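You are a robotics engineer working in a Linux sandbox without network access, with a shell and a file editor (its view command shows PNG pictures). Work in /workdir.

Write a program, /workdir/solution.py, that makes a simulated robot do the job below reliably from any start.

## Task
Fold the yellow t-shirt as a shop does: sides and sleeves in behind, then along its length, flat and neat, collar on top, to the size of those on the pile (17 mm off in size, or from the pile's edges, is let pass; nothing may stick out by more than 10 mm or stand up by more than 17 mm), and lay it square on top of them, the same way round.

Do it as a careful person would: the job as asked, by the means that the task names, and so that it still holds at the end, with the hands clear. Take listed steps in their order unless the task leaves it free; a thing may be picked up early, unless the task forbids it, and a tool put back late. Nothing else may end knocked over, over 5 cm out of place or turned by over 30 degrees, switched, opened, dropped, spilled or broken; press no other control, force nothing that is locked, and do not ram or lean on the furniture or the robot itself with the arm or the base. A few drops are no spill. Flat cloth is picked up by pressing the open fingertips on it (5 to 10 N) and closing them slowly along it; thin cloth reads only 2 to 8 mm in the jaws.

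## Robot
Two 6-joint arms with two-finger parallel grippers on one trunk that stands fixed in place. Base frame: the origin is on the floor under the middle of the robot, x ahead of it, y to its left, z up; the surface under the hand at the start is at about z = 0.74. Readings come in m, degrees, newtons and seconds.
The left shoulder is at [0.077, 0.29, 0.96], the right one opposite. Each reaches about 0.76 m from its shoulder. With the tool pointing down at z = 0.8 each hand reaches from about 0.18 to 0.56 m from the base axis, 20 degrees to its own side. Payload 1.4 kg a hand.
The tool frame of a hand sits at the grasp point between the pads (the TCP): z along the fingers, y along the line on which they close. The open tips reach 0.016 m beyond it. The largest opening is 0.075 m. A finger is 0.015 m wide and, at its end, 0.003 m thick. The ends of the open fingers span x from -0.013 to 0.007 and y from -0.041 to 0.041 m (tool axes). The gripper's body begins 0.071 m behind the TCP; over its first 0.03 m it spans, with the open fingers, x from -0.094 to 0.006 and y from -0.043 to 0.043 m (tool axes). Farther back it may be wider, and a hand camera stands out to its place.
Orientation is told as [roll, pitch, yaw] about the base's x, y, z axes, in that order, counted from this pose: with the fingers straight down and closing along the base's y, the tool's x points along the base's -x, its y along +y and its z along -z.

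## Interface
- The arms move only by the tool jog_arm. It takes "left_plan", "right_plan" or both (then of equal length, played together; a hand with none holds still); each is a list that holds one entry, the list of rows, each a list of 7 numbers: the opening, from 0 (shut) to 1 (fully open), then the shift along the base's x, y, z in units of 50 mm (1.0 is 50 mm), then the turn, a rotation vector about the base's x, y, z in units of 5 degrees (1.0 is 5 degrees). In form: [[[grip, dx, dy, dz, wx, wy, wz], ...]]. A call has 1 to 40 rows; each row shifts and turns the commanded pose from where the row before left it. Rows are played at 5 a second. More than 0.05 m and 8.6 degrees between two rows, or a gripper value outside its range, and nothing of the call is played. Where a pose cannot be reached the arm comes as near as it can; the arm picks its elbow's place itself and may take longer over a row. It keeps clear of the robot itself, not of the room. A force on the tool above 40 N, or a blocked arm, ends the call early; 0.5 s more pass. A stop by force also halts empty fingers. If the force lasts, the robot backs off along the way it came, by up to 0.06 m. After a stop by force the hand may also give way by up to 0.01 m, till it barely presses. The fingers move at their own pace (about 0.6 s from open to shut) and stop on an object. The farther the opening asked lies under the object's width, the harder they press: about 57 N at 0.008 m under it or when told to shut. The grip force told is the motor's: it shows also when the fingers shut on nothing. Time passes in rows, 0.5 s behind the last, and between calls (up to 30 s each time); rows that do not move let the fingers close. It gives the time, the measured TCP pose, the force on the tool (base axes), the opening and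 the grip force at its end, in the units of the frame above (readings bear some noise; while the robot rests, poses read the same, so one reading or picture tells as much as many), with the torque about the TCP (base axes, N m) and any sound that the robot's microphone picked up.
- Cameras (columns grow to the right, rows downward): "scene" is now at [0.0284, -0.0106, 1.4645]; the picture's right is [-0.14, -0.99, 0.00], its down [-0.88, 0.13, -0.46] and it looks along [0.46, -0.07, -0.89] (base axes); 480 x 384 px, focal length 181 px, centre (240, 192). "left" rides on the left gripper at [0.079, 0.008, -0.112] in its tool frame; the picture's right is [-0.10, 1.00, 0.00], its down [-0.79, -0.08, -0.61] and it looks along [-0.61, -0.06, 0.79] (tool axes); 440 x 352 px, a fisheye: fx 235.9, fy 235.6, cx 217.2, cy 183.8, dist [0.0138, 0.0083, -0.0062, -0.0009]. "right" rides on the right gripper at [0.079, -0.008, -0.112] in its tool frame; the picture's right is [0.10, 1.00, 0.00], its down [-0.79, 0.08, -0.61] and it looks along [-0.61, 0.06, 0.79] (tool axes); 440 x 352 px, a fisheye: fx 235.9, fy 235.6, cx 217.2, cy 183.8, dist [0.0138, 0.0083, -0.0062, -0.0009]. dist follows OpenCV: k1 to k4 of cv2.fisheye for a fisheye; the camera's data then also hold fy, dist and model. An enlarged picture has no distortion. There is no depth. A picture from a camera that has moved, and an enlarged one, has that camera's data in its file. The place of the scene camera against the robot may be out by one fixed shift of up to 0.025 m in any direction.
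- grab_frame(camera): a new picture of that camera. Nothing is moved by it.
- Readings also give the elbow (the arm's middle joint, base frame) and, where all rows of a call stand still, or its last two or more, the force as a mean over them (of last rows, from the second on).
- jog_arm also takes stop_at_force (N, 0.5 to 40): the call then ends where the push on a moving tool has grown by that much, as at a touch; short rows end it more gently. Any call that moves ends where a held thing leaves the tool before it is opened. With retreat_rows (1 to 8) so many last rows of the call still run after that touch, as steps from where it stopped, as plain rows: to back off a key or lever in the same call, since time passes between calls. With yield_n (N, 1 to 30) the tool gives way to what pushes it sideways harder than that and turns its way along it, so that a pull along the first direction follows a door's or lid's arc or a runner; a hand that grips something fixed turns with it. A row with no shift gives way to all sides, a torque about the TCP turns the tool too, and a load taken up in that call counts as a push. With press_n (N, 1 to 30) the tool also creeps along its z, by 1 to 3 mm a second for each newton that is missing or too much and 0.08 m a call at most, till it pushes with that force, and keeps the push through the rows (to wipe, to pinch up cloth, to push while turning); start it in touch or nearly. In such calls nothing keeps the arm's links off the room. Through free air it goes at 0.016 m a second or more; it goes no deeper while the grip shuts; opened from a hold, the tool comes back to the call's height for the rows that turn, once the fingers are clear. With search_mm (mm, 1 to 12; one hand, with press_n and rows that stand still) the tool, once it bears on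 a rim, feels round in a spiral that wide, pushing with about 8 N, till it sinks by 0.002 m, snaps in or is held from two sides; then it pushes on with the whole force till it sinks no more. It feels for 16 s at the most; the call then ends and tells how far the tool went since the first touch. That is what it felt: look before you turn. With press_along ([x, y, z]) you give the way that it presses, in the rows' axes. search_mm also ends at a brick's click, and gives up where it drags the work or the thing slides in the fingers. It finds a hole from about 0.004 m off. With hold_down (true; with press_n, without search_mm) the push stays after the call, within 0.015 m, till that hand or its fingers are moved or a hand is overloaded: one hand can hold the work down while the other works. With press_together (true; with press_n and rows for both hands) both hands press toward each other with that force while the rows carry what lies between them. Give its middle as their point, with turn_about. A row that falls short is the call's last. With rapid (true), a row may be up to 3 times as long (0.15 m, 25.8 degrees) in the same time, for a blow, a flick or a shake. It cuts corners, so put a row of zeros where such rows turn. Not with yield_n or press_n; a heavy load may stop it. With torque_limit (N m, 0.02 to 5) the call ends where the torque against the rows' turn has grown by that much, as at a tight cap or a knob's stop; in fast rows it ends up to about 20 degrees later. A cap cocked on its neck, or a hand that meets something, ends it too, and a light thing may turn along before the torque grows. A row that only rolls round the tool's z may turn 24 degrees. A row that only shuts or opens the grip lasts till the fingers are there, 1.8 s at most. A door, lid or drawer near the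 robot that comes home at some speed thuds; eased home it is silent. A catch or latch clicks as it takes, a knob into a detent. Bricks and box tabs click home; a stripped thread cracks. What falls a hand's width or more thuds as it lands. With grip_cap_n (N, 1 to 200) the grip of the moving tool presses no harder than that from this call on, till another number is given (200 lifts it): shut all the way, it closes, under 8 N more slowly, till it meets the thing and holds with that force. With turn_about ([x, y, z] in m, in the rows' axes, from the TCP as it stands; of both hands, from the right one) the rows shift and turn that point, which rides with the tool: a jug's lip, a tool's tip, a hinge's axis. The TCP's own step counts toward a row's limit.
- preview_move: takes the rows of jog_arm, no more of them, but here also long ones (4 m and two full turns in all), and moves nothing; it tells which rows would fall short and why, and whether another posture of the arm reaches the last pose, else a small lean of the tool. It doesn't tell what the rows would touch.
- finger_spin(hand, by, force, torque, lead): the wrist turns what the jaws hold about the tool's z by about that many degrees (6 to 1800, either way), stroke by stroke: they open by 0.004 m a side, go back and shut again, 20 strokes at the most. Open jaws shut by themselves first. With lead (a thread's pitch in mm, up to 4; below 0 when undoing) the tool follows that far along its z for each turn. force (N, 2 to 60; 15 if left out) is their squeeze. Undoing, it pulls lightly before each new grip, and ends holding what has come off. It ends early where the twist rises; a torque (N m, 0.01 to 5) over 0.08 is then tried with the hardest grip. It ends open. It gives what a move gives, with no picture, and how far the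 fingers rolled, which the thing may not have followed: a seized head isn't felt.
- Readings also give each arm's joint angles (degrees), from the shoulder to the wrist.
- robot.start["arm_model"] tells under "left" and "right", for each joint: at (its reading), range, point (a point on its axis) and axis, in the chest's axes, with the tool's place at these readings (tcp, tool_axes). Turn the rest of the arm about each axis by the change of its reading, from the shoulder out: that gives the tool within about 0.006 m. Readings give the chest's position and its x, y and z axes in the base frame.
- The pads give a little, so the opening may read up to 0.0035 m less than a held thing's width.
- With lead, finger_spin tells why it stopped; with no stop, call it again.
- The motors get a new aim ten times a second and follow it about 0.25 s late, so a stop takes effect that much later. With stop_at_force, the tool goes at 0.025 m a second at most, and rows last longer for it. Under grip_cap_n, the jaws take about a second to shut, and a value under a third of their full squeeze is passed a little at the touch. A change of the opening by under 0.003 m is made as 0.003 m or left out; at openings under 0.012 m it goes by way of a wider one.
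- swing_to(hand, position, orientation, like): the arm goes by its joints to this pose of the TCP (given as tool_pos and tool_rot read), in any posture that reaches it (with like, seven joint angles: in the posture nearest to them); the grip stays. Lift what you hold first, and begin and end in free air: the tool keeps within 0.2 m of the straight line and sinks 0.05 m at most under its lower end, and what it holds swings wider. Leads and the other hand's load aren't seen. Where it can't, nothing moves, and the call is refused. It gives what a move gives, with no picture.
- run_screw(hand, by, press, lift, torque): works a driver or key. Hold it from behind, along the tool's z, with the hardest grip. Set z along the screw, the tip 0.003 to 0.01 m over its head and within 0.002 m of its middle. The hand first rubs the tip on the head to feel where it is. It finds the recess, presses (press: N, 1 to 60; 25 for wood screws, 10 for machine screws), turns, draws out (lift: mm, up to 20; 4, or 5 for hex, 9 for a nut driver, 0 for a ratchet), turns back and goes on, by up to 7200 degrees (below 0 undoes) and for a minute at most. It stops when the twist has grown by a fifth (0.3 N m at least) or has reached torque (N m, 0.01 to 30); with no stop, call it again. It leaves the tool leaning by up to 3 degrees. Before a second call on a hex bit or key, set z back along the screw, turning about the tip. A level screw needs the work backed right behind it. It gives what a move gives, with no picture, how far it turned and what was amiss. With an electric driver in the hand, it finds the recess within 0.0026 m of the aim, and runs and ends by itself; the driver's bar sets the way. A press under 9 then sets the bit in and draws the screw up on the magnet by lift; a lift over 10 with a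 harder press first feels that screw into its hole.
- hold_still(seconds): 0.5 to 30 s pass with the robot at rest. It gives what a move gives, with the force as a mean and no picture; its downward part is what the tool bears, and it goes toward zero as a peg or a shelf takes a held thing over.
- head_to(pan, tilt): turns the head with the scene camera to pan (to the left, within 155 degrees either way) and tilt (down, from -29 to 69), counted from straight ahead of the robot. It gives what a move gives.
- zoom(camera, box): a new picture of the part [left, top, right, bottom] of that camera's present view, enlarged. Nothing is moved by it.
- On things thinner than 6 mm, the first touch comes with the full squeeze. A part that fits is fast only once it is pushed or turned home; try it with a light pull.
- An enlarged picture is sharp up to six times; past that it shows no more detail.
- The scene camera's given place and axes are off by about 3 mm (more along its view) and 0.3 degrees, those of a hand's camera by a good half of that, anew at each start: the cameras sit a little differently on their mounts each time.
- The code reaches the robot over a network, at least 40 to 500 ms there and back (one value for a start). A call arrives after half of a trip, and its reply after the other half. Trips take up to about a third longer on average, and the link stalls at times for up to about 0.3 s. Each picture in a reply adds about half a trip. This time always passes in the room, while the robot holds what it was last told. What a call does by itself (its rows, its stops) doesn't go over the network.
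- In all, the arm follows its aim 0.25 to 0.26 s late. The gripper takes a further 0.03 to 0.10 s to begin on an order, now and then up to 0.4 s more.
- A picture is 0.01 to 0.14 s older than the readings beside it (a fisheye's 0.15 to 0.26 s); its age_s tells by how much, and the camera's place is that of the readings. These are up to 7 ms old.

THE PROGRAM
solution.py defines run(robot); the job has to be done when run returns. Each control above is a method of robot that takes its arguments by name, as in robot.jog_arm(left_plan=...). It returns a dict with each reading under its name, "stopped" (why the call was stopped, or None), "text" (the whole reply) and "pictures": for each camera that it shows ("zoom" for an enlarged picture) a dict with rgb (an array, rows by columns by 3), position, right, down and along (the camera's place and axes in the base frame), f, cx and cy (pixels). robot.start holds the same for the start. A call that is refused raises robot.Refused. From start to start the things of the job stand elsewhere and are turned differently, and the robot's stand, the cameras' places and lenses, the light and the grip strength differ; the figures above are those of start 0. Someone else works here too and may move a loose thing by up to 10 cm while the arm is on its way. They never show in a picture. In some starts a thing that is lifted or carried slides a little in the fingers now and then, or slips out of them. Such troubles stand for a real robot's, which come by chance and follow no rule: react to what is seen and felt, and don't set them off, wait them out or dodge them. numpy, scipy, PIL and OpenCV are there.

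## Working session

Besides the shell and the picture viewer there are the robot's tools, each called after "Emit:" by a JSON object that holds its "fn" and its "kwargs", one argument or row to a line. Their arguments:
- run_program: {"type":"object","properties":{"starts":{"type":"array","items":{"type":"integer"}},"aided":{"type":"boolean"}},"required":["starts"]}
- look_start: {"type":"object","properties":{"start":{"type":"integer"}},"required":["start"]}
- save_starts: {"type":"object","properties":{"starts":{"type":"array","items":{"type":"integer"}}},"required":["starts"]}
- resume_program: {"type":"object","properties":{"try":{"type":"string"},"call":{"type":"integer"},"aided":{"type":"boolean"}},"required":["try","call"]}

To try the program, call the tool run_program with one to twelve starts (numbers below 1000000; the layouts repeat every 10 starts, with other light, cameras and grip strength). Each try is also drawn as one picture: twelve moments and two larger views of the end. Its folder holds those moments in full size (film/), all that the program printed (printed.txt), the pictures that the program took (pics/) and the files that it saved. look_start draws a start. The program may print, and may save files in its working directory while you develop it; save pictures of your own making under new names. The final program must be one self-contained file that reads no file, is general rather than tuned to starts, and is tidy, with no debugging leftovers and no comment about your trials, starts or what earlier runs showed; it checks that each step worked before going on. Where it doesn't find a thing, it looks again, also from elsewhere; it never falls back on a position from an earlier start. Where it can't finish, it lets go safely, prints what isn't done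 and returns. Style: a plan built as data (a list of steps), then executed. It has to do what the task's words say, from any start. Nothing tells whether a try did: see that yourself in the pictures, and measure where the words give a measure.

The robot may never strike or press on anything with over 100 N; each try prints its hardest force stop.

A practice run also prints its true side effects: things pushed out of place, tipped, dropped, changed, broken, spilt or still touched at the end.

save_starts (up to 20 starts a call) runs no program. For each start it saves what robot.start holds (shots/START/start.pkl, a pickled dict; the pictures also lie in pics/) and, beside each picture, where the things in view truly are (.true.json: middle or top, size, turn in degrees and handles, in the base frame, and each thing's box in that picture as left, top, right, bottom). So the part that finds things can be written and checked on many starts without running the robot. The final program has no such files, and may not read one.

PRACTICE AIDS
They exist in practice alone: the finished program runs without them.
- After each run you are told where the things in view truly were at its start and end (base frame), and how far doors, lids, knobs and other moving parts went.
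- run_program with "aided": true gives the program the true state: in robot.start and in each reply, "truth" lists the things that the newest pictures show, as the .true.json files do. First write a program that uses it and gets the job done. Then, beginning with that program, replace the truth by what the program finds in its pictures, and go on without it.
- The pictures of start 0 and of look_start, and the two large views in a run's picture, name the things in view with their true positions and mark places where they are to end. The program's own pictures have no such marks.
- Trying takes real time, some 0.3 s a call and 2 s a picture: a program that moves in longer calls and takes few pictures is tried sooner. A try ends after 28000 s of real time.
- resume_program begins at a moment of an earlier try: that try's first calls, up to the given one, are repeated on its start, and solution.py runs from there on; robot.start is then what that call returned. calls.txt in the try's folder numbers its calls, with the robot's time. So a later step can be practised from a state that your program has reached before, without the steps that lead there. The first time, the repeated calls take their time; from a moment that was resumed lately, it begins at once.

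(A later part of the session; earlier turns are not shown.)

```bash
cd /workdir; cat dev/parts/f_job.py
```

```text
# ---------------------------------------------------------------------------------------------
# The pile's board

PILE_TOP = TABLE + 0.045                        # level of the pile's outline
LAID_TOP = PILE_TOP + 0.028                     # the same with the yellow shirt on it
BOARD_HALF = 0.105                              # from its middle to the fingers that push it
BOARD_LEEWAY = np.array([0.025, 0.025, 12])     # how near to a goal (x, y, heading) the board is to come
TIGHTEST_BEND = 3.7                             # radians a metre, for the board pushed by one hand


def pushed(board, way, bend):
    """Where a board (x, y, heading) comes to when it is pushed some way to its left, along an arc."""
    twist = np.degrees(way * bend)
    return board + np.r_[way * np.sinc(twist / 360) * unit(board[2] + twist / 2 + 90), twist]


def lever_for(bend):
    """How far from the middle of its edge the board has to be pushed to run along an arc of that bend."""
    return np.clip(0.0121 * bend + 0.00048 * bend ** 3, -0.065, 0.065)


def first_push(board, goal, trespass):
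    """Way and bend of the first of the fewest pushes that bring a board to a goal, with no stop that trespasses."""
    def misses(pushes):
        stops = [board]
        for way, bend in pushes.reshape(-1, 2):
            stops.append(pushed(stops[-1], way, bend))
        effort = pushes * np.resize([1.5, 0.04], len(pushes))
        return np.r_[effort, (stops[-1] - goal) / BOARD_LEEWAY, [trespass(stop) / 0.01 for stop in stops[1:-1]]]

    for count in 1, 2, 3:
        limits = np.tile([0.6, TIGHTEST_BEND], count)
        fits = [least_squares(misses, np.ravel(guess), bounds=(-limits, limits), x_scale=limits)
                for guess in product([(0.1, 0), (-0.1, 0)], repeat=count)]
        best = min(fits, key=lambda fit: fit.cost)
        if np.abs(best.fun[2 * count:]).max() < 0.6:
            break
    pushes = best.x.reshape(-1, 2)
    way, bend = next((push for push in pushes if abs(push[0]) > 0.025), pushes[np.abs(pushes[:, 0]).argmax()])
    return way / 2 if abs(way) > 0.26 else way, bend


# ---------------------------------------------------------------------------------------------
# The job

# Side folds
HEM_GRIP = 0.022, 0.036             # how far inside the hem and the side it is taken
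SLEEVE_GRIP = 0.349, 0.186          # u and v; taken there, the sleeve folds back on itself
WIDTH_ALLOWANCE = -0.007, 0.001     # on the pile's width, at the hem (which spreads later) and at the shoulder

# Length fold
SHOULDER_GRIP = 0.402, 0.03         # u, and how far inside the side crease
SHOULDER_SPLAY = 40                 # between the shirt's axis and the line along which the jaws close
ABOVE_HEM = 0.403                   # the u that comes to lie over the hem
ARC_HEIGHT = 0.34                   # of the hands' way, against its length
DRAW_IN = 0.017                     # how far the hands draw together on it, so that the sleeves swing in
LEAN_OUT = 16                       # how far they lean apart meanwhile, to keep clear of each other

# Laying
FOLD_GRIP = 0.03, 0.028             # how far inside the fold and the side the packet is taken
FOLD_BITE = 0.02                    # how far the fold then reaches beyond the fingertips
STEER = 1.3                         # the hands' turn to the left, against the trailing end's drift to the right
STEERED_WAY = 0.032                 # the last part of the pull, which is steered by sight

# The way out of the cloth: distance, height, and the part of the hand's roll that is left
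WAY_OUT = [(0, 0, 1)] * 3 + [(0.012, 0, 0.9), (0.024, 0.003, 0.7), (0.034, 0.015, 0.5), (0.038, 0.06, 0.3)]


class Grip(NamedTuple):
    """A pinch: the inner finger stays near its spot while the outer one closes in from a heading."""
    spot: np.ndarray
    outwards: float
    yaw: float
    gap: float
    pitch: float = 0.0
    dip: float = 0.0        # how far the jaws tilt, so that the outer finger stands lower
    push: float = 6.0

    def pose(self, gap, z):
        out, up = max(gap / 2, 0.002) * unit(self.dip)
        roll = -self.dip * np.sign(wrapped(self.outwards - self.yaw))
        return Pose(*self.spot + out * unit(self.outwards), z + up, self.yaw, self.pitch, roll, gap, self.push)

    def firmer(self):
        return self._replace(spot=self.spot - 0.004 * unit(self.outwards), gap=self.gap + 0.008, push=self.push + 1)


class Job:
    """What is known of the shirt and the pile, and what can be done with them."""

    def __init__(self, robot):
        self.body = Body(robot)
        self.shirt = self.pile = None
        self.hoped = None           # the shirt as it will be if the fold that is under way comes off
        self.home = None            # the pile's (x, y, heading) before it was first pushed
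        self.slant = 0.0            # how far the pushing fingers turn the board beyond what is meant
        self.seat = None            # how far along and across the laid shirt lies off the pile's middle
        self.strokes = 0
        self.laid = self.patted = False

    # Looking

    def look_at_shirt(self):
        shirts = [shirt for shirt in (self.hoped, self.shirt) if shirt]
        _, outline = self.body.survey(yellow, TABLE + (0.003, 0.006, 0.009, 0.018)[len(shirts[0].creases)])
        likelier = min(shirts, key=lambda shirt: abs(len(shirt.samples()) * 1e-4 - outline.area))
        self.shirt, _ = likelier.placed(outline, 30 if "end" in likelier.creases else 60).fitted(outline)
        self.hoped = None
        return self.shirt

    def follow_shirt(self, heading):
        """See by its free half how the shirt has shifted under the hands."""
        _, outline = self.body.close_up(yellow, self.shirt.outline.level, self.shirt.samples())
        shirt = self.shirt.followed(outline, heading)
        if norm(shirt.middle - self.shirt.middle) > 0.035:
            raise Trouble("the shirt has been moved")
        self.shirt = shirt
        return shirt

    def look_at_pile(self):
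        """Once the shirt hides the pile, the first look tells how it sits, and later ones where both have gone."""
        _, outline = self.body.survey(*((deep_yellow, LAID_TOP) if self.laid else (green, PILE_TOP)))
        creases = {"left": (0.09, 0.09), "right": (0.09, 0.09), "end": (MIDDLE, MIDDLE)}
        guess = Shirt(np.zeros(2), self.pile.axis if self.pile else 0.0, creases)
        top, _ = guess.placed(outline, 30 if self.laid else 80).fitted(outline)
        if not self.laid:
            self.pile = top
        elif self.seat is None:
            self.shirt, self.seat = top, axes(self.pile.axis) @ (top.middle - self.pile.middle)
        else:
            self.pile = replace(top, centre=top.centre - self.seat @ axes(top.axis))
        return self.pile

    def drift(self):
        """How far the trailing end of the packet that the hands are pulling lies left of the pile's middle line."""
        pile = self.pile
        reach = np.vstack([pile.samples(), pile.samples() + 0.08 * unit(pile.axis)])
        _, outline = self.body.close_up(deep_yellow, LAID_TOP, reach)
        if outline.area < 0.015:
            return 0.0
        along, across = axes(pile.axis) @ (outline.points - pile.middle).T
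        return np.percentile(across[np.abs(along.max() - along - 0.068) < 0.033], [5, 95]).mean()

    # Handling cloth

    def rub(self, paths):
        """Lead shut hands along paths with their tips pressed lightly on the shirt."""
        outline = self.shirt.outline
        self.body.hover({hand: path[0] for hand, path in paths.items()}, outline, 0.025 + 3 * (outline.level - TABLE))
        waypoints = {}
        for hand, path in paths.items():
            first, last = path[0].but(push=0), path[-1].but(push=0)
            waypoints[hand] = [*(first.moved(up=up) for up in (0.016, 0.007, 0)), *path, path[-1],
                               *(last.moved(up=up) for up in (0, 0.02, 0.06))]
        self.body.move(waypoints)

    def pinch(self, grips, z):
        """Pinch up the cloth; a hand that misses tries again. Returns the poses in which the hands hold it."""
        body = self.body
        body.hover({hand: grip.pose(grip.gap, z) for hand, grip in grips.items()}, self.shirt.outline,
                   0.03 + 0.002 * max(grip.pitch for grip in grips.values()))
        empty = grips
        for _ in range(3):
            waypoints = {}
            for hand, grip in empty.items():
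                opened, shut = grip.pose(grip.gap, z), grip.pose(0, z)
                touching = opened.but(push=0)
                waypoints[hand] = [*(touching.moved(up=up) for up in (0.03, 0.018, 0.011, 0.006, 0.002)),
                                   *between(touching, opened, 3), *between(opened, shut, 6), shut, shut]
            body.move(waypoints)
            empty = {hand: grip.firmer() for hand, grip in empty.items() if not body.holds(hand)}
            if not empty:
                return {hand: Pose(*body.tip(hand)[:2], z + 0.002, *body.pose(hand)[3:6]) for hand in grips}
            body.move({hand: [pose.but(push=0).moved(up=0.025) for pose in (body.pose(hand), grip.pose(grip.gap, z))]
                       for hand, grip in empty.items()})
        raise Trouble(f"the {' and '.join(empty)} hand caught no cloth")

    def carry(self, paths):
        """Carry pinched cloth along paths. If that goes wrong, take back what is still held."""
        body = self.body
        try:
            body.move(paths)
            if not all(map(body.holds, paths)):
                raise Trouble("the cloth slipped from a hand")
        except Trouble:
            if any(map(body.holds, paths)):
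                distances = sum(norm(np.array(path)[:, :3] - body.tip(hand), axis=1) for hand, path in paths.items())
                back = {hand: path[distances.argmin()::-1] for hand, path in paths.items()}
                body.move({hand: path if body.holds(hand) else [pose.moved(up=0.03) for pose in path]
                           for hand, path in back.items()})
            raise

    def let_go(self, away, gap=0.018):
        """Open the jaws and draw the fingers out along the cloth, each hand towards its heading."""
        waypoints = {}
        for hand, heading in away.items():
            pose = self.body.pose(hand).but(gap=gap)
            waypoints[hand] = [pose.moved(out * unit(heading), up).but(roll=part * pose.roll)
                               for out, up, part in WAY_OUT]
        self.body.move(waypoints)

    def clear_hands(self):
        """Open the jaws where they are and take the hands out of the way."""
        poses = {hand: self.body.pose(hand).moved((0.004, 0), 0.002) for hand in HANDS}
        with suppress(Trouble):
            self.body.move({hand: [pose.but(gap=max(pose.gap, 0.018), push=0)] * 3 for hand, pose in poses.items()})
        self.body.park()

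    def recover(self):
        """After a trouble, clear the hands and see how things lie now."""
        self.clear_hands()
        if self.shirt and self.pile:
            self.look_at_pile()
            if not self.laid:
                self.look_at_shirt()

    # Goals

    def berth(self, goal):
        """The shirt's middle and heading at a goal (x, y, heading), or with no goal in line behind the pile."""
        if goal:
            return self.body.place(*goal[:2]), goal[2]
        return self.pile.middle + 0.297 * unit(self.pile.axis), self.pile.axis

    def station(self, goal):
        """The pile's (x, y, heading) at a goal, or with no goal where it first stood."""
        return np.r_[self.body.place(*goal[:2]), goal[2]] if goal else self.home

    def crease(self):
        """How far from the middle line a side's crease belongs, at the hem and at the shoulder."""
        return (self.pile.width + np.array(WIDTH_ALLOWANCE)) / 2

    # Steps

    def find_things(self):
        """Find the flat shirt, whose pattern also gives the camera's true height, and the pile."""
        picture, outline = self.body.survey(yellow, TABLE + 0.003)
        self.shirt, rise = Shirt(np.zeros(2), 0.0).placed(outline, 180).fitted(outline, picture["position"])
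        self.body.camera_rise += rise
        self.look_at_shirt()
        self.look_at_pile()

    def slide(self, holds, goal=None, via=None, stretch=0.0):
        """Slide and turn the shirt under shut hands. A hold is (u, v, first yaw, last yaw, pitch)."""
        start = self.shirt
        middle, heading = self.berth(goal)
        twist = heading - start.axis
        lag, share = 7 * np.clip(twist / 30, -1, 1), min(1, abs(twist) / 60)
        stops = [np.r_[start.middle, 0], np.r_[middle, twist + lag], np.r_[middle, twist]]
        if via and share == 1:
            stops.insert(1, np.r_[self.body.place(*via), 0.45 * twist])
        states = stops[:1]
        for a, b in zip(stops, stops[1:]):
            states += list(np.linspace(a, b, 2 + int(max(norm((b - a)[:2]) / 0.025, abs(b - a)[2] / 6.5)))[1:])
        level = TABLE + (0.012 if "end" in start.creases else 0.003)
        paths = {}
        for hand, (u, v, first, last, pitch) in holds.items():
            spoke = start.at(u, v + start.across(u)) - start.middle
            spots = [state[:2] + (1 + stretch * min(k / 2, 1)) * spoke @ axes(state[2])
                     for k, state in enumerate(states)]
            yaws = np.linspace(last + share * (first - last), last, len(states))
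            paths[hand] = [Pose(*spot, level, yaw, pitch, push=3.0) for spot, yaw in zip(spots, yaws)]
        self.rub(paths)
        self.shirt = replace(start, heading=start.heading + twist, centre=start.centre + middle - start.middle)
        self.look_at_shirt()

    def smooth(self):
        """Stroke out a ruck, along the side that has become the shorter."""
        shirt = self.shirt
        u, v = shirt.local(shirt.outline.points).T
        sides = {sign: u[np.abs(sign * v - 0.12) < 0.02] for sign in (1, -1)}
        sign = min(sides, key=lambda sign: np.ptp(sides[sign]) if len(sides[sign]) else 0)
        paths = {}
        for hand, u in ("left", 0.345), ("right", 0.085):
            pose = Pose(*shirt.at(u, 0.11 * sign), TABLE + 0.003, -60 * HANDS[hand], push=3.0)
            paths[hand] = [pose, *between(pose, pose.moved(0.025 * HANDS[hand] * unit(shirt.heading)), 6)]
        self.rub(paths)
        self.strokes += 1
        self.look_at_shirt()

    def fold_side(self, side):
        """Fold a side with its sleeve over onto the back; the right hand takes the hem, the left the sleeve."""
        shirt, sign = self.shirt, HANDS[side]
        outwards = shirt.heading + 90 * sign
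        hem = shirt.at(HEM_GRIP[0], sign * (BODY_HALF - HEM_GRIP[1]))
        hem = shirt.outline.inset(shirt.outline.inset(hem, shirt.heading + 180, HEM_GRIP[0]), outwards, HEM_GRIP[1])
        sleeve = shirt.at(SLEEVE_GRIP[0], sign * SLEEVE_GRIP[1])
        held = self.pinch({"right": Grip(hem, outwards, shirt.heading, gap=0.045),
                           "left": Grip(sleeve, outwards, shirt.heading - 180, gap=0.05)}, TABLE + 0.002)
        shirt, crease = self.follow_shirt(outwards + 180), self.crease()
        for other in shirt.creases.values():
            crease += np.clip(crease - other, -0.008, 0.008)
        self.hoped = replace(shirt, creases={**shirt.creases, side: crease})
        inwards = shirt.heading - sign * (90 - heading_of([SHOULDER, crease[1] - crease[0]]))
        paths = {}
        for hand, slack, thickness in ("right", -0.0036, 0.004), ("left", 0.016, 0.008):
            u, v = shirt.local(held[hand].xy)
            travel = 2 * (sign * v - self.hoped.half_width(side, u)) - slack
            end = held[hand].moved(travel * unit(inwards)).but(z=TABLE + 0.014 + thickness * len(self.hoped.creases))
            paths[hand] = arc(held[hand], end, 0.4 * travel, 12)
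        self.carry(paths)
        self.let_go({hand: inwards for hand in held})
        self.look_at_shirt()

    def fold_length(self):
        """Fold the shoulders, which lie towards the robot, over to the hem; the collar comes to lie on top."""
        shirt = self.shirt
        grips, (u, inset) = {}, SHOULDER_GRIP
        for hand, side in ("left", "right"), ("right", "left"):
            sign = HANDS[hand]
            spot = shirt.at(u, HANDS[side] * (shirt.half_width(side, u) - inset))
            outwards = shirt.axis - sign * SHOULDER_SPLAY
            grips[hand] = Grip(shirt.outline.inset(spot, shirt.axis - 90 * sign, inset), outwards,
                               wrapped(outwards + 90 * sign), gap=0.052, pitch=34, dip=7)
        held = self.pinch(grips, TABLE + 0.007)
        shirt = self.follow_shirt(shirt.axis - 180)
        axis, crease = shirt.axis - 180.7, (shirt.hem + ABOVE_HEM) / 2
        creases = {"left": shirt.creases["right"], "right": shirt.creases["left"], "end": (crease, crease)}
        self.hoped = replace(shirt, heading=shirt.heading - 180, creases=creases)
        paths = {}
        for hand, pose in held.items():
            sign = HANDS[hand]
            apart = sign * unit(axis + 90)
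            travel = 2 * (shirt.at(crease, shirt.across(crease)) - pose.xy) @ unit(axis)
            end = pose.moved(travel * unit(axis) + 0.008 * apart)
            end = end.but(z=TABLE + 0.022, yaw=axis - sign * (90 - SHOULDER_SPLAY), roll=-8 * sign)
            over = arc(pose.moved(up=0.015), end, ARC_HEIGHT * travel, 22, skew=0.25)
            paths[hand] = [pose.moved(up=0.008)] + [
                each.moved(-DRAW_IN * part ** 2 * apart).but(pitch=each.pitch + LEAN_OUT * part)
                for each, part in zip(over, np.sin(np.linspace(0, np.pi, len(over) + 1)[1:]))]
        self.carry(paths)
        self.let_go({hand: axis + sign * SHOULDER_SPLAY for hand, sign in HANDS.items()})
        self.look_at_shirt()

    def push_pile(self, goal=None):
        """Push the pile's board by a long edge with the open right hand, along an arc towards a goal."""
        pile = self.look_at_pile()
        board = np.r_[pile.middle, pile.axis]
        home = board if self.home is None else self.home

        def trespass(stop):
            """How far the board would stand nearer the table's end than at first, or too near the shirt."""
            return max(0, home[1] - stop[1], 0 if self.laid else 0.31 - norm(stop[:2] - self.shirt.middle))

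        way, bend = first_push(board, self.station(goal), trespass)
        side = np.sign(way)

        def fingers(part, clear=0.0):
            *middle, heading = pushed(board, part * way, bend)
            xy = middle + np.array([lever_for(bend), -side * (BOARD_HALF + clear)]) @ axes(heading)
            pose = Pose(*xy, TABLE + 0.004, heading - 90 * side - self.slant, pitch=-2, gap=0.06)
            return self.body.arms["right"].level(pose, 2 if self.laid else 20)

        before = fingers(0, 0.041)
        self.body.hover({"right": before}, pile.outline, 0.1)
        self.home = home
        path = [fingers(part ** 1.3) for part in np.linspace(0, 1, 4 + int(abs(way) / 0.011))]
        self.body.move({"right": [*(before.moved(up=up) for up in (0.03, 0.015, 0.007, 0.003, 0)),
                                  *between(before, path[0], 7), *path, path[-1],
                                  fingers(1, 0.032), fingers(1, 0.039).moved(up=0.1)]})
        self.pile = replace(pile, heading=pile.heading + np.degrees(way * bend))
        gone = norm(self.look_at_pile().middle - pile.middle)
        if gone > 0.06:
            self.slant += 0.7 * np.clip(self.pile.axis - pile.axis - np.degrees(side * gone * bend), -4, 4)

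    def lay_on_pile(self):
        """Pull the packet by its fold up over the pile's far edge, and steer it along until it lies square on top."""
        pile, shirt = self.look_at_pile(), self.look_at_shirt()
        grips, outwards = {}, shirt.axis + 180
        for hand, sign in HANDS.items():
            u = shirt.end(sign * 0.07) + FOLD_GRIP[0]
            spot = shirt.at(u, sign * (shirt.half_width(hand, u) - FOLD_GRIP[1]))
            spot = shirt.outline.inset(spot, outwards, FOLD_GRIP[0])
            spot = shirt.outline.inset(spot, shirt.axis + 90 * sign, FOLD_GRIP[1])
            grips[hand] = Grip(spot, outwards, shirt.axis - 90 * sign, gap=0.05, pitch=32, dip=6)
        held = self.pinch(grips, TABLE + 0.004)

        def holding(hand, short, height, steer=0.0):
            """A hand's pose at a height over the pile, while the packet is still short of its place."""
            sign, heading = HANDS[hand], pile.axis + steer
            across = (held[hand].xy - shirt.middle) @ unit(shirt.axis + 90) + 0.004 * sign
            xy = pile.middle + (short + FOLD_BITE - shirt.length / 2) * unit(pile.axis) + across * unit(heading + 90)
            return Pose(*xy, PILE_TOP + height, heading - 90 * sign, grips[hand].pitch, sign * (32 - 60 * short))

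        paths = {}
        for hand, pose in held.items():
            rim = holding(hand, pile.length - FOLD_BITE, 0.082)
            raised = pose.towards(rim, 0.4).but(z=rim.z - 0.02)
            paths[hand] = [pose.moved(up=0.01), *between(pose.moved(up=0.02), raised, 4), *between(raised, rim, 3),
                           *between(rim, holding(hand, STEERED_WAY, 0.06, STEER), 16)]
        self.carry(paths)
        self.laid = True
        steer = np.clip(STEER - heading_of([0.09, self.drift()]), -9, 9)
        self.carry({hand: between(self.body.pose(hand), holding(hand, 0, 0.046, steer), 5) for hand in HANDS})
        self.let_go({hand: pile.axis + 180 for hand in HANDS}, gap=0.038)
        self.look_at_pile()

    def pat(self, spots):
        """Pat the laid shirt with shut hands, at pairs of spots (along, across) from its middle."""
        shirt = self.shirt
        poses = {hand: [Pose(*shirt.middle + np.array([along, sign * across]) @ axes(shirt.axis), PILE_TOP + 0.022,
                             shirt.axis - 90 * sign, pitch=36) for along, across in spots]
                 for hand, sign in HANDS.items()}
        self.body.hover({hand: poses[hand][0] for hand in HANDS}, shirt.outline, 0.06)
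        self.seat = None
        self.body.move({hand: [pose.moved(up=up).but(push=0 if up else 3.0) for pose in poses[hand]
                               for up in (0.04, 0.025, 0.01, 0, 0, 0.01, 0.04)] for hand in HANDS})
        self.patted = True
        self.look_at_pile()

    # Checks: each tells what is still to be done, if anything, and raises an Impasse for what cannot be mended

    def not_found(self):
        if not (self.shirt and self.pile):
            return "the shirt and the pile are not both found"
        if max(self.shirt.misfit(), self.pile.misfit()) > 0.005:
            return "the shirt or the pile does not look as it should"

    def not_slid(self, goal=None, **_):
        middle, heading = self.berth(goal)
        if norm(self.shirt.middle - middle) > 0.025 or abs(self.shirt.axis - heading) > 8:
            return "the shirt does not lie where it is needed"

    def not_smooth(self):
        if self.shirt.misfit() > 0.0035 + 0.0007 * self.strokes:
            return "the shirt is rucked"

    def side_not_folded(self, side):
        if side not in self.shirt.creases:
            return f"the {side} side is not folded"
        if np.abs(self.shirt.creases[side] - self.crease()).max() > 0.025 or self.shirt.misfit() > 0.004:
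            raise Impasse(f"the {side} side is folded askew")

    def length_not_folded(self):
        if "end" not in self.shirt.creases:
            return "the shirt is not folded along its length"
        if abs(self.shirt.length - self.pile.length) > 0.025 or self.shirt.misfit() > 0.005:
            raise Impasse("the shirt is folded askew along its length")

    def not_pushed(self, goal=None):
        station, (shift, twist) = self.station(goal), (0.027, 12) if goal else (0.031, 17)
        if station is not None:
            if norm(self.pile.middle - station[:2]) > shift or abs(self.pile.axis - station[2]) > twist:
                return "the pile does not stand where it should"

    def not_laid(self):
        if not self.laid:
            return "the shirt is not on the pile"
        if np.abs(self.seat).max() > 0.017 or abs(self.shirt.axis - self.pile.axis) > 10:
            raise Impasse("the shirt does not lie square on the pile")

    def not_patted(self, **_):
        if not self.patted:
            return "the shirt is not patted flat"
        if max(abs(self.shirt.length - self.pile.length), abs(self.shirt.width - self.pile.width)) > 0.017:
            raise Impasse("the shirt is not of the pile's size")
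        return self.not_laid()


# ---------------------------------------------------------------------------------------------
# The plan

class Step(NamedTuple):
    what: str
    action: Callable
    fault: Callable
    settings: dict = {}


PACKET_HOLDS = {"left": (0.305, 0.065, -82, -82, 33), "right": (0.305, -0.065, 84, 84, 32)}
PUT_BACK = Step("push the pile back into its place", Job.push_pile, Job.not_pushed)
PLAN = [
    Step("find the shirt and the pile", Job.find_things, Job.not_found),
    Step("turn the shirt across the table", Job.slide, Job.not_slid,
         dict(goal=(0.47, 0.07, 90), via=(0.465, 0.12),
              holds={"left": (0.3, 0.11, -55, 35, 0), "right": (0.09, -0.1, -30, 60, 0)})),
    Step("smooth the shirt", Job.smooth, Job.not_smooth),
    Step("fold the near side in", Job.fold_side, Job.side_not_folded, dict(side="left")),
    Step("draw the shirt nearer", Job.slide, Job.not_slid,
         dict(goal=(0.335, 0.06, 90), holds={"left": (0.405, 0.03, -90, -90, 0), "right": (0.04, 0.05, 90, 90, 0)})),
    Step("fold the far side in", Job.fold_side, Job.side_not_folded, dict(side="right")),
    Step("turn the collar towards the robot", Job.slide, Job.not_slid,
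         dict(goal=(0.455, 0.0, 180), via=(0.4, 0.05), stretch=0.015,
              holds={"left": (0.41, 0, -115, -80, 20), "right": (0.055, 0, 0, 70, 0)})),
    Step("fold the shoulders over to the hem", Job.fold_length, Job.length_not_folded),
    Step("make room for the pile", Job.slide, Job.not_slid,
         dict(goal=(0.685, 0.005, 10), stretch=0.07, holds=PACKET_HOLDS)),
    Step("push the pile in front of the shirt", Job.push_pile, Job.not_pushed, dict(goal=(0.39, -0.056, 10))),
    Step("line the shirt up with the pile", Job.slide, Job.not_slid, dict(stretch=0.07, holds=PACKET_HOLDS)),
    Step("pull the shirt onto the pile", Job.lay_on_pile, Job.not_laid),
    Step("pat the shirt flat", Job.pat, Job.not_patted,
         dict(spots=[(-0.085, 0.06), (-0.03, 0.058), (0.025, 0.058), (0.07, 0.062)])),
    PUT_BACK,
]
TRIES, TROUBLES = 14, 5      # for each step, at the most


def carry_out(job, step):
    """Do a step until its check finds no fault. Returns the fault that remains, if any."""
    troubles = 0
    try:
        for _ in range(TRIES):
            if troubles == TROUBLES or not step.fault(job, **step.settings):
                break
            try:
                step.action(job, **step.settings)
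            except Trouble as trouble:
                troubles += 1
                print(f"While trying to {step.what}: {trouble}.")
                job.recover()
        return step.fault(job, **step.settings)
    except (Trouble, Impasse, job.body.robot.Refused) as trouble:
        return str(trouble)


def run(robot):
    job = Job(robot)
    for number, step in enumerate(PLAN):
        fault = carry_out(job, step)
        if fault:
            with suppress(Trouble):
                job.clear_hands()
            undone = PLAN[number:]
            if step is not PUT_BACK and not carry_out(job, PUT_BACK):
                undone.remove(PUT_BACK)
            print(f"Giving up: {fault}. Not done: {'; '.join(step.what for step in undone)}.")
            return
    print("The shirt lies folded on the pile.")
```

```bash
cd /workdir; ls runs | tail -40; cat dev/after.py; cat dev/pk.py; cat dev/devrun.py
```

```text
048_start1162
048_start1163
048_start1164
048_start1165
048_start1166
048_start1167
048_start1168
048_start1169
048_start1171
048_start1178
049_start1141
050_start1141
051_start1141
052_start1141
053_start1146
054_start1146
055_start1180
055_start1181
055_start1182
055_start1183
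055_start1184
055_start1185
055_start1186
055_start1187
055_start1188
055_start1189
055_start1191
055_start1196
056_start1200
056_start1201
056_start1202
056_start1203
056_start1204
056_start1205
056_start1206
056_start1207
056_start1208
056_start1209
056_start1211
056_start1219
# analysis of runs from their pics/ folder alone
import re,glob,json,pickle,numpy as np,sys,os
sys.path.insert(0,'/workdir/dev')
from core import *
np.set_printoptions(precision=0,suppress=True,linewidth=220)
def load(f,rise=0):
    p={k:np.array(v) if isinstance(v,list) else v for k,v in json.load(open(f[:-4]+'.json')).items()};p['rgb']=cv2.imread(f)[...,::-1].copy();p['position']=p['position']+[0,0,rise];p['file']=f;return p
def packet(O,h):
    return Shirt(np.zeros(2),h,{"left":(.09,.09),"right":(.09,.09),"end":(MIDDLE,MIDDLE)}).placed(O,30).fitted(O)[0]
def pics(d):
    Z=sorted(f for f in glob.glob(d+'/pics/*_zoom.png'));n=lambda f:int(os.path.basename(f)[:3])
    p=load(Z[0]);O=Outline(p,yellow,(.1,-.5),(.95,.6),TABLE+.003,.001)
    _,rise=Shirt(np.zeros(2),0.).placed(O,180).fitted(O,p['position'])
    sv=[os.path.exists(d+f'/pics/{n(f)-1:03d}_scene.png') for f in Z]
    P=[load(f,rise) for f in Z]
    isg=[i for i in range(len(Z)) if sv[i] and mask_of(P[i]['rgb'][::3,::3],green).mean()>.25]
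    k=isg[-1];j=next(i for i in range(k+2,len(Z)) if sv[i])
    return dict(P=P,pile=P[k],shirt=P[k+1],hover=P[k+2],drift=P[j-1],laid=P[j],last=P[-1],sv=sv,k=k)
def analyse(d):
    f=d+'/after.pkl'
    if os.path.exists(f): return pickle.load(open(f,'rb'))
    S=pics(d);c=np.array([.39,-.056])
    pile=packet(Outline(S['pile'],green,c-.22,c+.22,PILE_TOP,.001),10)
    c2=np.array([.685,0]);shirt=packet(Outline(S['shirt'],yellow,c2-.2,c2+.2,TABLE+.018,.001),10)
    laid=packet(Outline(S['laid'],deep_yellow,c-.22,c+.22,PILE_TOP+.028,.001),10)
    r=dict(pile=pile,shirt=shirt,laid=laid,pics={k:S[k] for k in('pile','shirt','hover','drift','laid','last')})
    pickle.dump(r,open(f,'wb'));return r
def ortho(p,c,h,level,a=(-.15,.15),b=(-.135,.135),s=1.3,lab=''):
    U,V=np.meshgrid(np.arange(a[1],a[0],-.001/s),np.arange(b[1],b[0],-.001/s),indexing='ij')
    xy=c+U[...,None]*unit(h)+V[...,None]*unit(h+90)
    px=(pixels_of(p,np.dstack([xy,np.full(U.shape,level)]))-.5).astype('f4')
    im=cv2.remap(p['rgb'],px,None,cv2.INTER_CUBIC)[...,::-1].copy()
    cv2.putText(im,lab,(4,16),0,.55,(0,0,0),3);cv2.putText(im,lab,(4,16),0,.55,(255,255,255),1)
    return im,lambda q:tuple(np.round(((np.array([b[1],a[1]])-(axes(h)@(q-c))[::-1])*1000*s)).astype(int))
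def sheet(ims,cols):
    h=max(i.shape[0] for i in ims);w=max(i.shape[1] for i in ims);M=np.zeros((-(-len(ims)//cols)*h,cols*w,3),np.uint8)
    for k,im in enumerate(ims): M[k//cols*h:k//cols*h+im.shape[0],k%cols*w:k%cols*w+im.shape[1]]=im
    cv2.imwrite('/workdir/dev/m.png',M)
def ext(O,c,h):
    a,b=axes(h)@(O.points-c).T;return np.r_[a.min(),a.max(),b.min(),b.max()]*1e3
if __name__=='__main__':
    from multiprocessing import Pool
    D=sorted(sum((glob.glob(a) for a in sys.argv[2:]),[]));A=Pool(6).map(analyse,D);R=[];ims=[]
    for d,r in zip(D,A):
        p,s,y=r['pile'],r['shirt'],r['laid'];o=ext(y.outline,y.middle,y.axis);o0=ext(s.outline,s.middle,s.axis)
        row=np.r_[ext(y.outline,p.middle,p.axis)-ext(p.outline,p.middle,p.axis),o[1]-o[0],o[3]-o[2],axes(p.axis)@(y.middle-p.middle)*1e3,y.axis-p.axis,o0[1]-o0[0],o0[3]-o0[2],s.length*1e3,axes(p.axis)@(s.middle-p.middle)*1e3,s.axis-p.axis];R.append(row)
        print(d[5:8],d[-4:],'edges n/f/r/l',row[:4],'LW',row[4:6],'seat',row[6:9],'before LW',row[9:12],'at',row[12:])
        w=sys.argv[1]
        if w=='shirt': im,_=ortho(r['pics'][w],s.middle,s.axis,TABLE+.025,lab=d[-4:])
        else:
            im,f=ortho(r['pics'][w],p.middle,p.axis,PILE_TOP+.03,lab=d[-4:],**(dict(a=(-.15,.2)) if w=='drift' else {}))
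            for q in p.outline.points[::14]: cv2.circle(im,f(q),1,(255,0,255),-1)
        ims.append(im)
    R=np.array(R);np.set_printoptions(precision=1);print(R.mean(0),R.std(0),sep='\n');sheet(ims,4)
# packets after a given state: python dev/pk.py STATE 'runs/..' ...
import sys;sys.path.insert(0,'/workdir/dev')
from after import *
k=int(sys.argv[1]);ims=[]
for d in sum((sorted(glob.glob(a)) for a in sys.argv[2:]),[]):
    if not os.path.exists(d+f'/state_{k}.pkl'): continue
    f=sorted(glob.glob(d+f'/s{k}_*zoom.pkl'))[-1];p,T,_=pickle.load(open(f,'rb'))
    s=pickle.load(open(d+f'/state_{k}.pkl','rb'))['job']['shirt']
    if k>=7: im,g=ortho(p,s.middle,s.axis,TABLE+.02,a=(-.13,.135),b=(-.12,.12),s=1.05,lab=d[5:8]+' '+d[-4:])
    else: im,g=ortho(p,s.middle,s.axis,TABLE+.012,a=(-.24,.24),b=(-.12,.12),s=.9,lab=d[5:8]+' '+d[-4:])
    ims.append(im)
    l=re.findall(r'TRUTH 7 (.*)',open(d+'/log.txt').read());dd=s.distance(s.outline.points)
    print(d[5:8],d[-4:],f'L={s.length*1e3:.0f} W={s.width*1e3:.0f} out={dd.max()*1e3:.0f}',re.sub(r'sides=\[.*?\] top=\S+','',l[0]) if l else '')
sheet(ims,6)
import os,re,time,pickle,shutil,copy,traceback,numpy as np,cv2
import core
from core import *
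np.set_printoptions(precision=1,suppress=True,linewidth=200)
LOG=None
def log(*a):
    global LOG
    if LOG is None: LOG=open('log.txt','w')
    print(*a,file=LOG,flush=True)
def number(): return int(re.search(r'start(\d+)',os.getcwd()).group(1))
def mm(x): return np.round(np.array(x,float)*1000,1)
class Proxy:
    def __init__(s,r,n=0): s.r=r;s.start=r.start;s.Refused=r.Refused;s.n=n;s.tag='';s.t0=time.time();s.job=None;s.truth=None;s.k=0;s.T={}
    def __getattr__(s,name):
        def call(**k):
            import sys
            s.n+=1;r=getattr(s.r,name)(**k)
            for t in r.get('truth') or []:
                s.T[t['name'].split()[-2]]=t
                if 'yellow' in t['name']: s.truth=t
            if name=='jog_arm':
                f=sys._getframe(2).f_code.co_name
                if f in('carry','rub','move'): f=sys._getframe(3).f_code.co_name
                for h in HANDS:
                    if h+'_plan' in k and (f!='park' or r['stopped']):
                        a=s.job.body.arms[h]
                        log(f"  {s.n:3d} {f[:10]:10s} t={r['time_s']:.0f} w={time.time()-s.t0:.0f} {h[0]} p={np.round(np.array(a.pose[:3])*1000).astype(int)} o={np.round(a.pose[3:6]).astype(int)} err={mm(a.tip(r)-a.pose[:3])} F={np.array(r[h+'_ft_force'])} op={r[h+'_opening']*1000:.1f} gf={r[h+'_grasp_force']:.0f}"+(f" STOP={r['stopped']}" if r['stopped'] else ''))
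                ex=[l for l in r['text'].split('\n') if l and not re.match(r'(stops so|time_s|left_|right_|chest|head|left joints|right joints)',l)]
                if ex: log('     ',ex)
            for c,p in (r.get('pictures') or {}).items():
                if c=='zoom' and s.tag.startswith('s11') and s.truth: log(f'  {s.n:3d} TRUE',onpile(s.T))
                if c!='scene':
                    nm=f'{s.tag}_{s.n:03d}_{c}'
                    cv2.imwrite(nm+'.png',p['rgb'][...,::-1])
                    if c=='zoom': p={**p,'position':np.add(p['position'],[0,0,s.job.body.camera_rise])}
                    pickle.dump((p,r.get('truth'),{k:v for k,v in s.job.body.readings.items() if k not in('pictures','text')}),open(nm+'.pkl','wb'))
            return r
        return call
def describe(s):
    d=s.distance(s.outline.points)
    return f"m={mm(s.middle)} h={s.heading:.1f} ax={s.axis:.1f} "+' '.join(f'{k}={mm(v)}' for k,v in s.creases.items())+f" W={s.width*1000:.0f} L={s.length*1000:.0f} res={np.abs(d).mean()*1000:.1f} out={d.max()*1000:.1f} in={d.min()*1000:.1f}"
def instrument(job,px):
    for name in('look_at_shirt','look_at_pile','top_of_pile')[:2]:
        def f(*a,old=getattr(job,name),name=name,**k):
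            s=old(*a,**k);log(f'  {px.n:3d} {name[8:]}',describe(s),*(['top',px.truth['top_z']] if px.truth else []));return s
        setattr(job,name,f)
    def drift(old=job.drift):
        d=old();log(f'  {px.n:3d} drift {d*1000:.1f}');return d
    job.drift=drift
    def follow(h,old=job.follow_shirt):
        a=job.shirt;s=old(h);log(f'  {px.n:3d} follow',mm(s.middle-a.middle),f'{s.heading-a.heading:.1f}','hands',*[mm(s.local(job.body.tip(h)[:2])) for h in HANDS]);return s
    job.follow_shirt=follow
    def hover(*a,old=job.body.hover,**k):
        t=px.tag;px.tag=t+'h'
        try: return old(*a,**k)
        finally: px.tag=t
    job.body.hover=hover
    def fp(b,g,t,old=core.first_push):
        w,k=old(b,g,t);log(f'  {px.n:3d} plan way={w*1000:.0f} bend={k:.1f} from',b*[1e3,1e3,1],'to',pushed(b,w,k)*[1e3,1e3,1],'goal',g*[1e3,1e3,1]);return w,k
    core.first_push=fp
    cal=job.body.calibration
    def sight(arm,*a,old=cal.sight,**k):
        b=arm.tip(a[0]);old(arm,*a,**k);log(f'  {px.n:3d} sight',arm.name[0],mm(arm.tip(a[0])-b))
    cal.sight=sight
def save(job,px,i):
    b=job.body
    st=dict(job={k:v for k,v in job.__dict__.items() if k!='body' and not callable(v)},body={k:v for k,v in b.__dict__.items() if k not in('robot','calibration','readings','move') and not callable(v)},
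            cal={k:v for k,v in b.calibration.__dict__.items() if not callable(v)},n=px.n)
    pickle.dump(st,open(f'state_{i}.pkl','wb'));log(f'== state {i} saved at call {px.n}')
def begin(robot,state=None):
    shutil.copy('/workdir/dev/core.py','core_used.py')
    px=Proxy(robot);job=Job(px);px.job=job
    if state:
        st=pickle.load(open(state,'rb'))
        job.__dict__.update(st['job']);job.body.__dict__.update(st['body']);job.body.calibration.__dict__.update(st['cal']);px.n=st['n']
    instrument(job,px)
    return job,px
def steps(job,px,first,last,go_on=False):
    core.print=lambda *a:(log('PRINT',*a),print(*a))
    for i,st in list(enumerate(core.PLAN))[first:last]:
        px.tag=f's{i}';log('##',i,st.what)
        try: fault=carry_out(job,st._replace(fault=lenient(st) if go_on else st.fault))
        except Trouble as e: fault=f'(raised) {e}'
        if fault:
            log('FAULT',fault);print('FAULT',i,fault)
            try: px.zoom(camera='scene',box=[120,80,400,304])
            except Exception: pass
            return False
        save(job,px,i)
        if px.truth and i in(5,7,8,11,12,13): log('TRUTH',i,skew(px.truth),onpile(px.T) if i>10 else cuffs(job,px) if i==7 else '')
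    return True
def lenient(st):
    def f(job,**k):
        try: return st.fault(job,**k)
        except Impasse as e: log('IGNORED',e)
    return f
def closeups(job,px,names=('let_go',)):
    for name in names:
        def f(*a,old=getattr(job,name),name=name,**k):
            t=px.tag;px.tag=t+name[0]
            for h in HANDS: px.grab_frame(camera=h)
            px.zoom(camera='scene',box=[130,90,390,298])
            px.tag=t;return old(*a,**k)
        setattr(job,name,f)
def ticket():
    import fcntl
    with open('/workdir/dev/ticket','a+') as f:
        fcntl.flock(f,fcntl.LOCK_EX);f.seek(0);n=f.read().split().count(str(number()));f.write(f'{number()}\n')
    return n
def filmed(job,px,fn,cuts,box=[150,70,410,278],hands=HANDS):
    body=job.body;old=body.move
    def move(w,*a,**k):
        import sys
        n=len(list(w.values())[0])
        if fn not in(sys._getframe(1).f_code.co_name,sys._getframe(2).f_code.co_name) or n<=max(cuts): return old(w,*a,**k)
        for i,j in zip([0]+cuts,cuts+[n]):
            old({h:p[i:j] for h,p in w.items()},*a,**k)
            t=px.tag;px.tag=t+'f'
            for h in hands: px.grab_frame(camera=h)
            px.zoom(camera='scene',box=box);px.tag=t
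    body.move=move

def skew(t):
    c=np.array(t['own_corners'])[:,:2];n=np.array(t['neck'][:2]);C=np.array(t['corners'])[:,:2]
    hem=c[:2].mean(0);d=c[1]-c[0];w=np.linalg.norm(d);d/=w
    return f"hemspread={w*1000:.0f} neck-hem lateral={(n-hem)@d*1000:.0f} along={(n-hem)@np.array([-d[1],d[0]])*1000:.0f} sides={np.round(np.linalg.norm(C-np.roll(C,1,0),axis=1)*1000)} top={t['top_z']}"

def onpile(T):
    g=T['green'];h=g['yaw']+90;A=np.array([unit(h),unit(h+90)]);c=np.array(g['centre'][:2])
    f=lambda p:np.round((np.array(p)[...,:2]-c)@A.T*1000).astype(int).tolist()
    y=T['yellow']
    return f"green={np.round(c*1000)} h={h:.0f} blue={f(T['blue']['centre'])} yellow={f(y['centre'])} box={f(y['corners'])} hem={f(y['own_corners'][:2])} neck={f(y['neck'])} top={y['top_z']}"

def cuffs(job,px):
    t=px.truth;s=job.shirt;C=np.array(t['corners'])[:,:2];c=C.mean(0);h=np.array(t['own_corners'])[:2,:2]
    A=np.array([unit(s.axis),unit(s.axis+90)])
    return f"cuffs={mm((np.array(t['own_corners'])[2:,:2]-c)@A.T).tolist()} neck={mm((np.array(t['neck'][:2])-c)@A.T)} hem={mm((h.mean(0)-c)@A.T)} top={t['top_z']}"
```

View /workdir/dev/m.png

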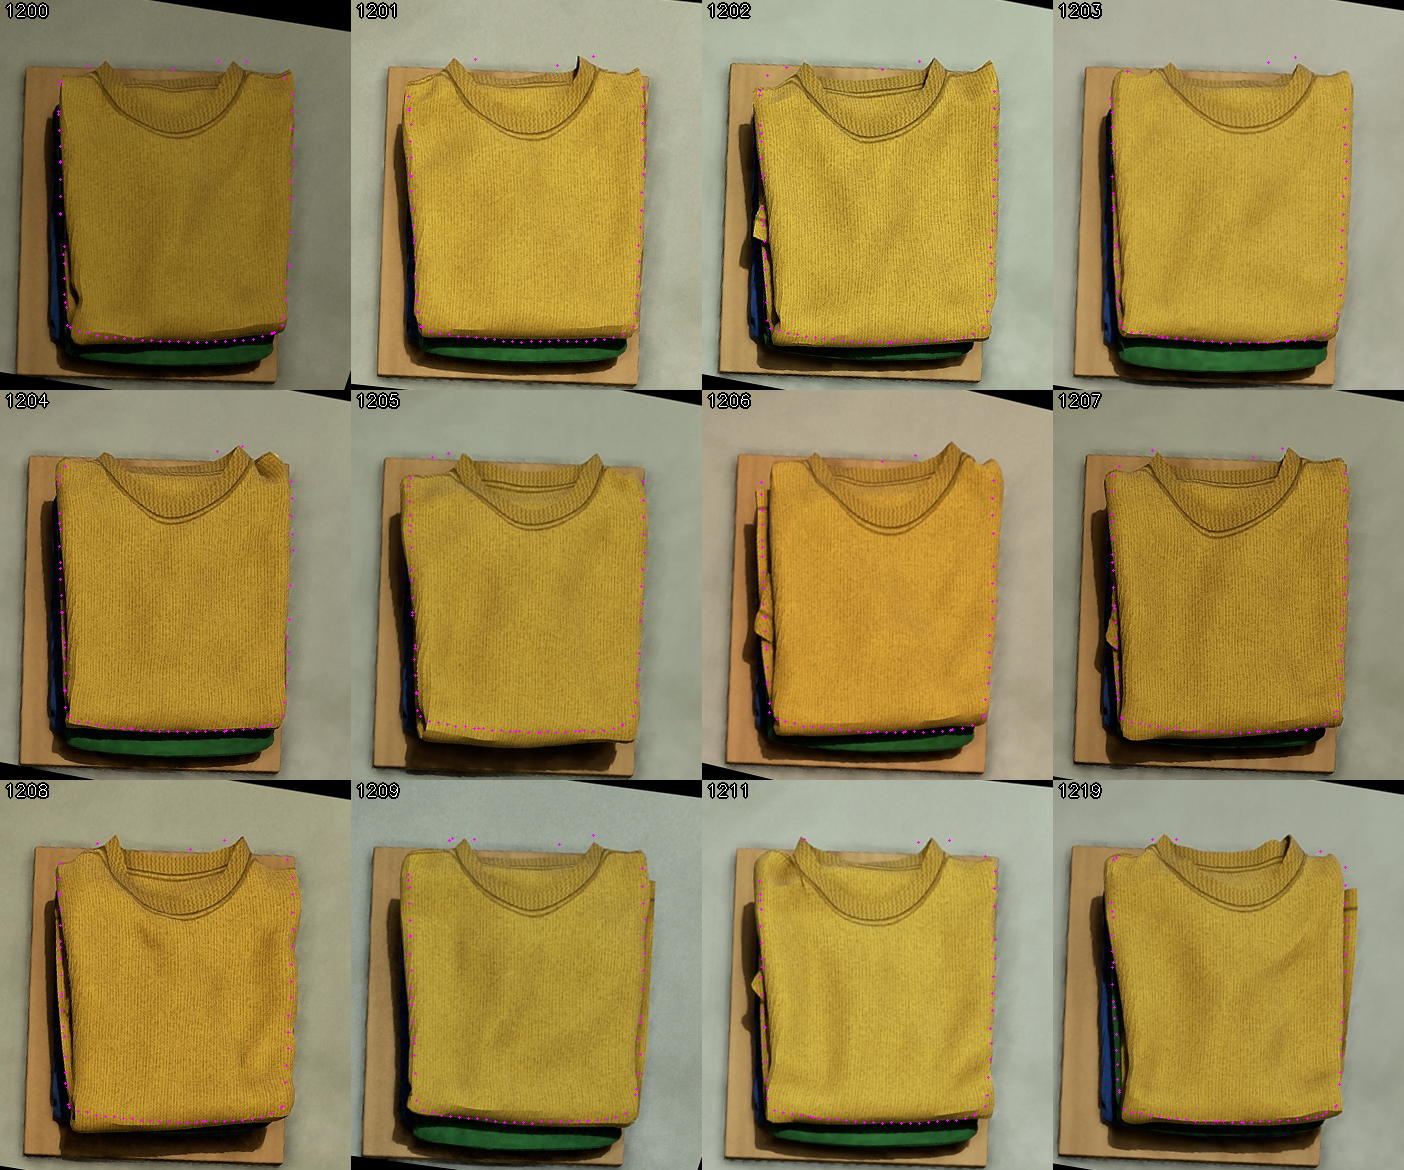

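```bash
cd /workdir; python dev/pk.py 7 'runs/055*' 'runs/056*'; cp dev/m.png dev/m7.png; python dev/pk.py 6 'runs/055*' 'runs/056*' >/dev/null; cat dev/cuffs.py
```

```text
055 1180 L=216 W=176 out=17 hemspread=22 neck-hem lateral=2 along=19  cuffs=[[22.6, 13.8], [5.6, 14.9]] neck=[104.5  -3. ] hem=[88.1  7.2] top=0.778
055 1181 L=218 W=180 out=15 hemspread=35 neck-hem lateral=1 along=11  cuffs=[[4.0, -23.1], [0.0, 67.5]] neck=[104.2   1.1] hem=[93.3  3.5] top=0.776
055 1182 L=219 W=175 out=10 hemspread=35 neck-hem lateral=1 along=14  cuffs=[[-13.8, -16.0], [-7.8, 65.8]] neck=[105.9   2.6] hem=[91.4  3.6] top=0.78
055 1183 L=221 W=176 out=14 hemspread=26 neck-hem lateral=9 along=25  cuffs=[[-26.5, -12.3], [32.4, 53.8]] neck=[103.5  -7. ] hem=[80.5  5.9] top=0.779
055 1184 L=224 W=177 out=10 hemspread=23 neck-hem lateral=-2 along=25  cuffs=[[-7.9, -8.9], [24.5, 50.8]] neck=[104.7  -4.2] hem=[80.6  1.6] top=0.777
055 1185 L=220 W=174 out=12 hemspread=25 neck-hem lateral=0 along=15  cuffs=[[1.1, -6.4], [12.6, 64.8]] neck=[97.8 -4.5] hem=[83.1 -1.4] top=0.776
055 1186 L=220 W=177 out=11 hemspread=36 neck-hem lateral=3 along=9  cuffs=[[-10.7, -10.1], [7.8, 49.5]] neck=[106.2  -5.7] hem=[96.9 -2.8] top=0.778
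055 1187 L=217 W=172 out=19 hemspread=25 neck-hem lateral=-0 along=13  cuffs=[[0.9, 4.3], [-3.6, 62.2]] neck=[100.   -0.1] hem=[87.6 -4.4] top=0.784
055 1188 L=222 W=174 out=12 hemspread=36 neck-hem lateral=-17 along=20  cuffs=[[20.0, -19.1], [1.0, 31.7]] neck=[107.1   6.5] hem=[83.6 -5.1] top=0.779
055 1189 L=224 W=176 out=8 hemspread=37 neck-hem lateral=1 along=16  cuffs=[[27.6, 4.6], [11.5, 46.8]] neck=[105.9  -8.7] hem=[90.  -6.2] top=0.778
055 1191 L=217 W=177 out=9 hemspread=39 neck-hem lateral=-8 along=14  cuffs=[[43.5, -4.4], [6.9, 48.9]] neck=[103.5   4.1] hem=[91.  -5.8] top=0.778
055 1196 L=220 W=179 out=9 hemspread=31 neck-hem lateral=4 along=1  cuffs=[[21.7, 12.7], [-8.5, 9.2]] neck=[100.3   2.7] hem=[99.4  6.2] top=0.779
056 1200 L=223 W=172 out=11 hemspread=33 neck-hem lateral=-1 along=23  cuffs=[[20.0, 12.2], [-4.6, 38.6]] neck=[108.4  -0.8] hem=[85.8 -1. ] top=0.778
056 1201 L=225 W=177 out=10 hemspread=43 neck-hem lateral=1 along=7  cuffs=[[37.3, 27.1], [-3.7, 69.2]] neck=[93.  -7.1] hem=[86.6 -5.1] top=0.781
056 1202 L=224 W=174 out=8 hemspread=32 neck-hem lateral=-12 along=35  cuffs=[[-0.8, -17.0], [-9.7, 88.5]] neck=[111.9   2.1] hem=[75.6 -3. ] top=0.78
056 1203 L=226 W=174 out=12 hemspread=35 neck-hem lateral=12 along=27  cuffs=[[5.8, -6.5], [31.5, 40.6]] neck=[105.7  -9.1] hem=[77.6  0.4] top=0.777
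056 1204 L=228 W=170 out=5 hemspread=27 neck-hem lateral=-4 along=35  cuffs=[[0.0, 0.5], [23.6, 56.5]] neck=[110.1  -0.4] hem=[75.1 -0.4] top=0.777
056 1205 L=230 W=177 out=5 hemspread=24 neck-hem lateral=9 along=40  cuffs=[[7.6, 0.8], [29.8, 60.7]] neck=[110.5  -2.6] hem=[69.7 -7.5] top=0.775
056 1206 L=221 W=175 out=13 hemspread=31 neck-hem lateral=2 along=26  cuffs=[[39.8, 31.9], [-15.6, 78.8]] neck=[104.8  -0.3] hem=[80.   7.6] top=0.777
056 1207 L=220 W=174 out=12 hemspread=26 neck-hem lateral=-12 along=28  cuffs=[[-4.9, -8.7], [-1.1, 60.2]] neck=[109.    0.6] hem=[78.9  0.1] top=0.779
056 1208 L=225 W=178 out=12 hemspread=37 neck-hem lateral=4 along=40  cuffs=[[22.0, -5.7], [19.5, 60.3]] neck=[111.1   5.6] hem=[70.5  4.4] top=0.784
056 1209 L=229 W=187 out=10 hemspread=43 neck-hem lateral=-1 along=35  cuffs=[[19.1, -51.4], [31.7, 12.7]] neck=[110.8  -6.7] hem=[75.8 -9.5] top=0.775
056 1211 L=227 W=180 out=15 hemspread=40 neck-hem lateral=-13 along=20  cuffs=[[22.7, -19.6], [7.1, 78.2]] neck=[106.6   5.9] hem=[84.8 -3.4] top=0.777
056 1219 L=226 W=175 out=16 hemspread=37 neck-hem lateral=8 along=36  cuffs=[[38.9, -3.0], [51.8, 38.2]] neck=[110.4 -13. ] hem=[73.6 -7.9] top=0.777
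import sys;sys.path.insert(0,'/workdir/dev')
from after import *
ims=[];rows=[]
Y=lambda T:[t for t in T if 'yellow' in t['name']][0]
for d in sorted(sum((glob.glob(a) for a in sys.argv[1:]),[])):
    if not os.path.exists(d+'/state_7.pkl'): continue
    out=[]
    for i in(5,6):
        f=sorted(glob.glob(d+f'/s{i}_*zoom.pkl'))[-1];p,T,_=pickle.load(open(f,'rb'));t=Y(T);c=np.array(t['own_corners']);n=np.array(t['neck'][:2])
        s=pickle.load(open(d+f'/state_{i}.pkl','rb'))['job']['shirt']
        off=s.at(.4345,0)-n
        l=s.local(c[2:,:2]+off);l[:,1]-=[s.across(u) for u in l[:,0]];out+=[l.ravel()*1e3,(c[2:,2]-TABLE)*1e3]
    c7=np.array(eval(re.search(r'cuffs=(\[\[.*?\]\])',open(d+'/log.txt').read())[1]))
    rows.append((c7[1,1],d,out,c7))
    im,g=ortho(p,s.at(.3,s.across(.3)),s.axis,TABLE+.012,a=(-.16,.17),b=(-.11,.11),s=1.2,lab=f'{d[-4:]} {c7[1,1]:.0f}')
    for q in c[2:,:2]+off: cv2.circle(im,g(q),4,(0,0,255),1)
    ims.append((c7[1,1],im))
for _,d,out,c7 in sorted(rows,key=lambda r:r[0]): print(d[5:8],d[-4:],'s5',out[0],out[1],'s6',out[2],out[3],'after',c7.ravel())
sheet([i for _,i in sorted(ims,key=lambda r:r[0])],6)
```

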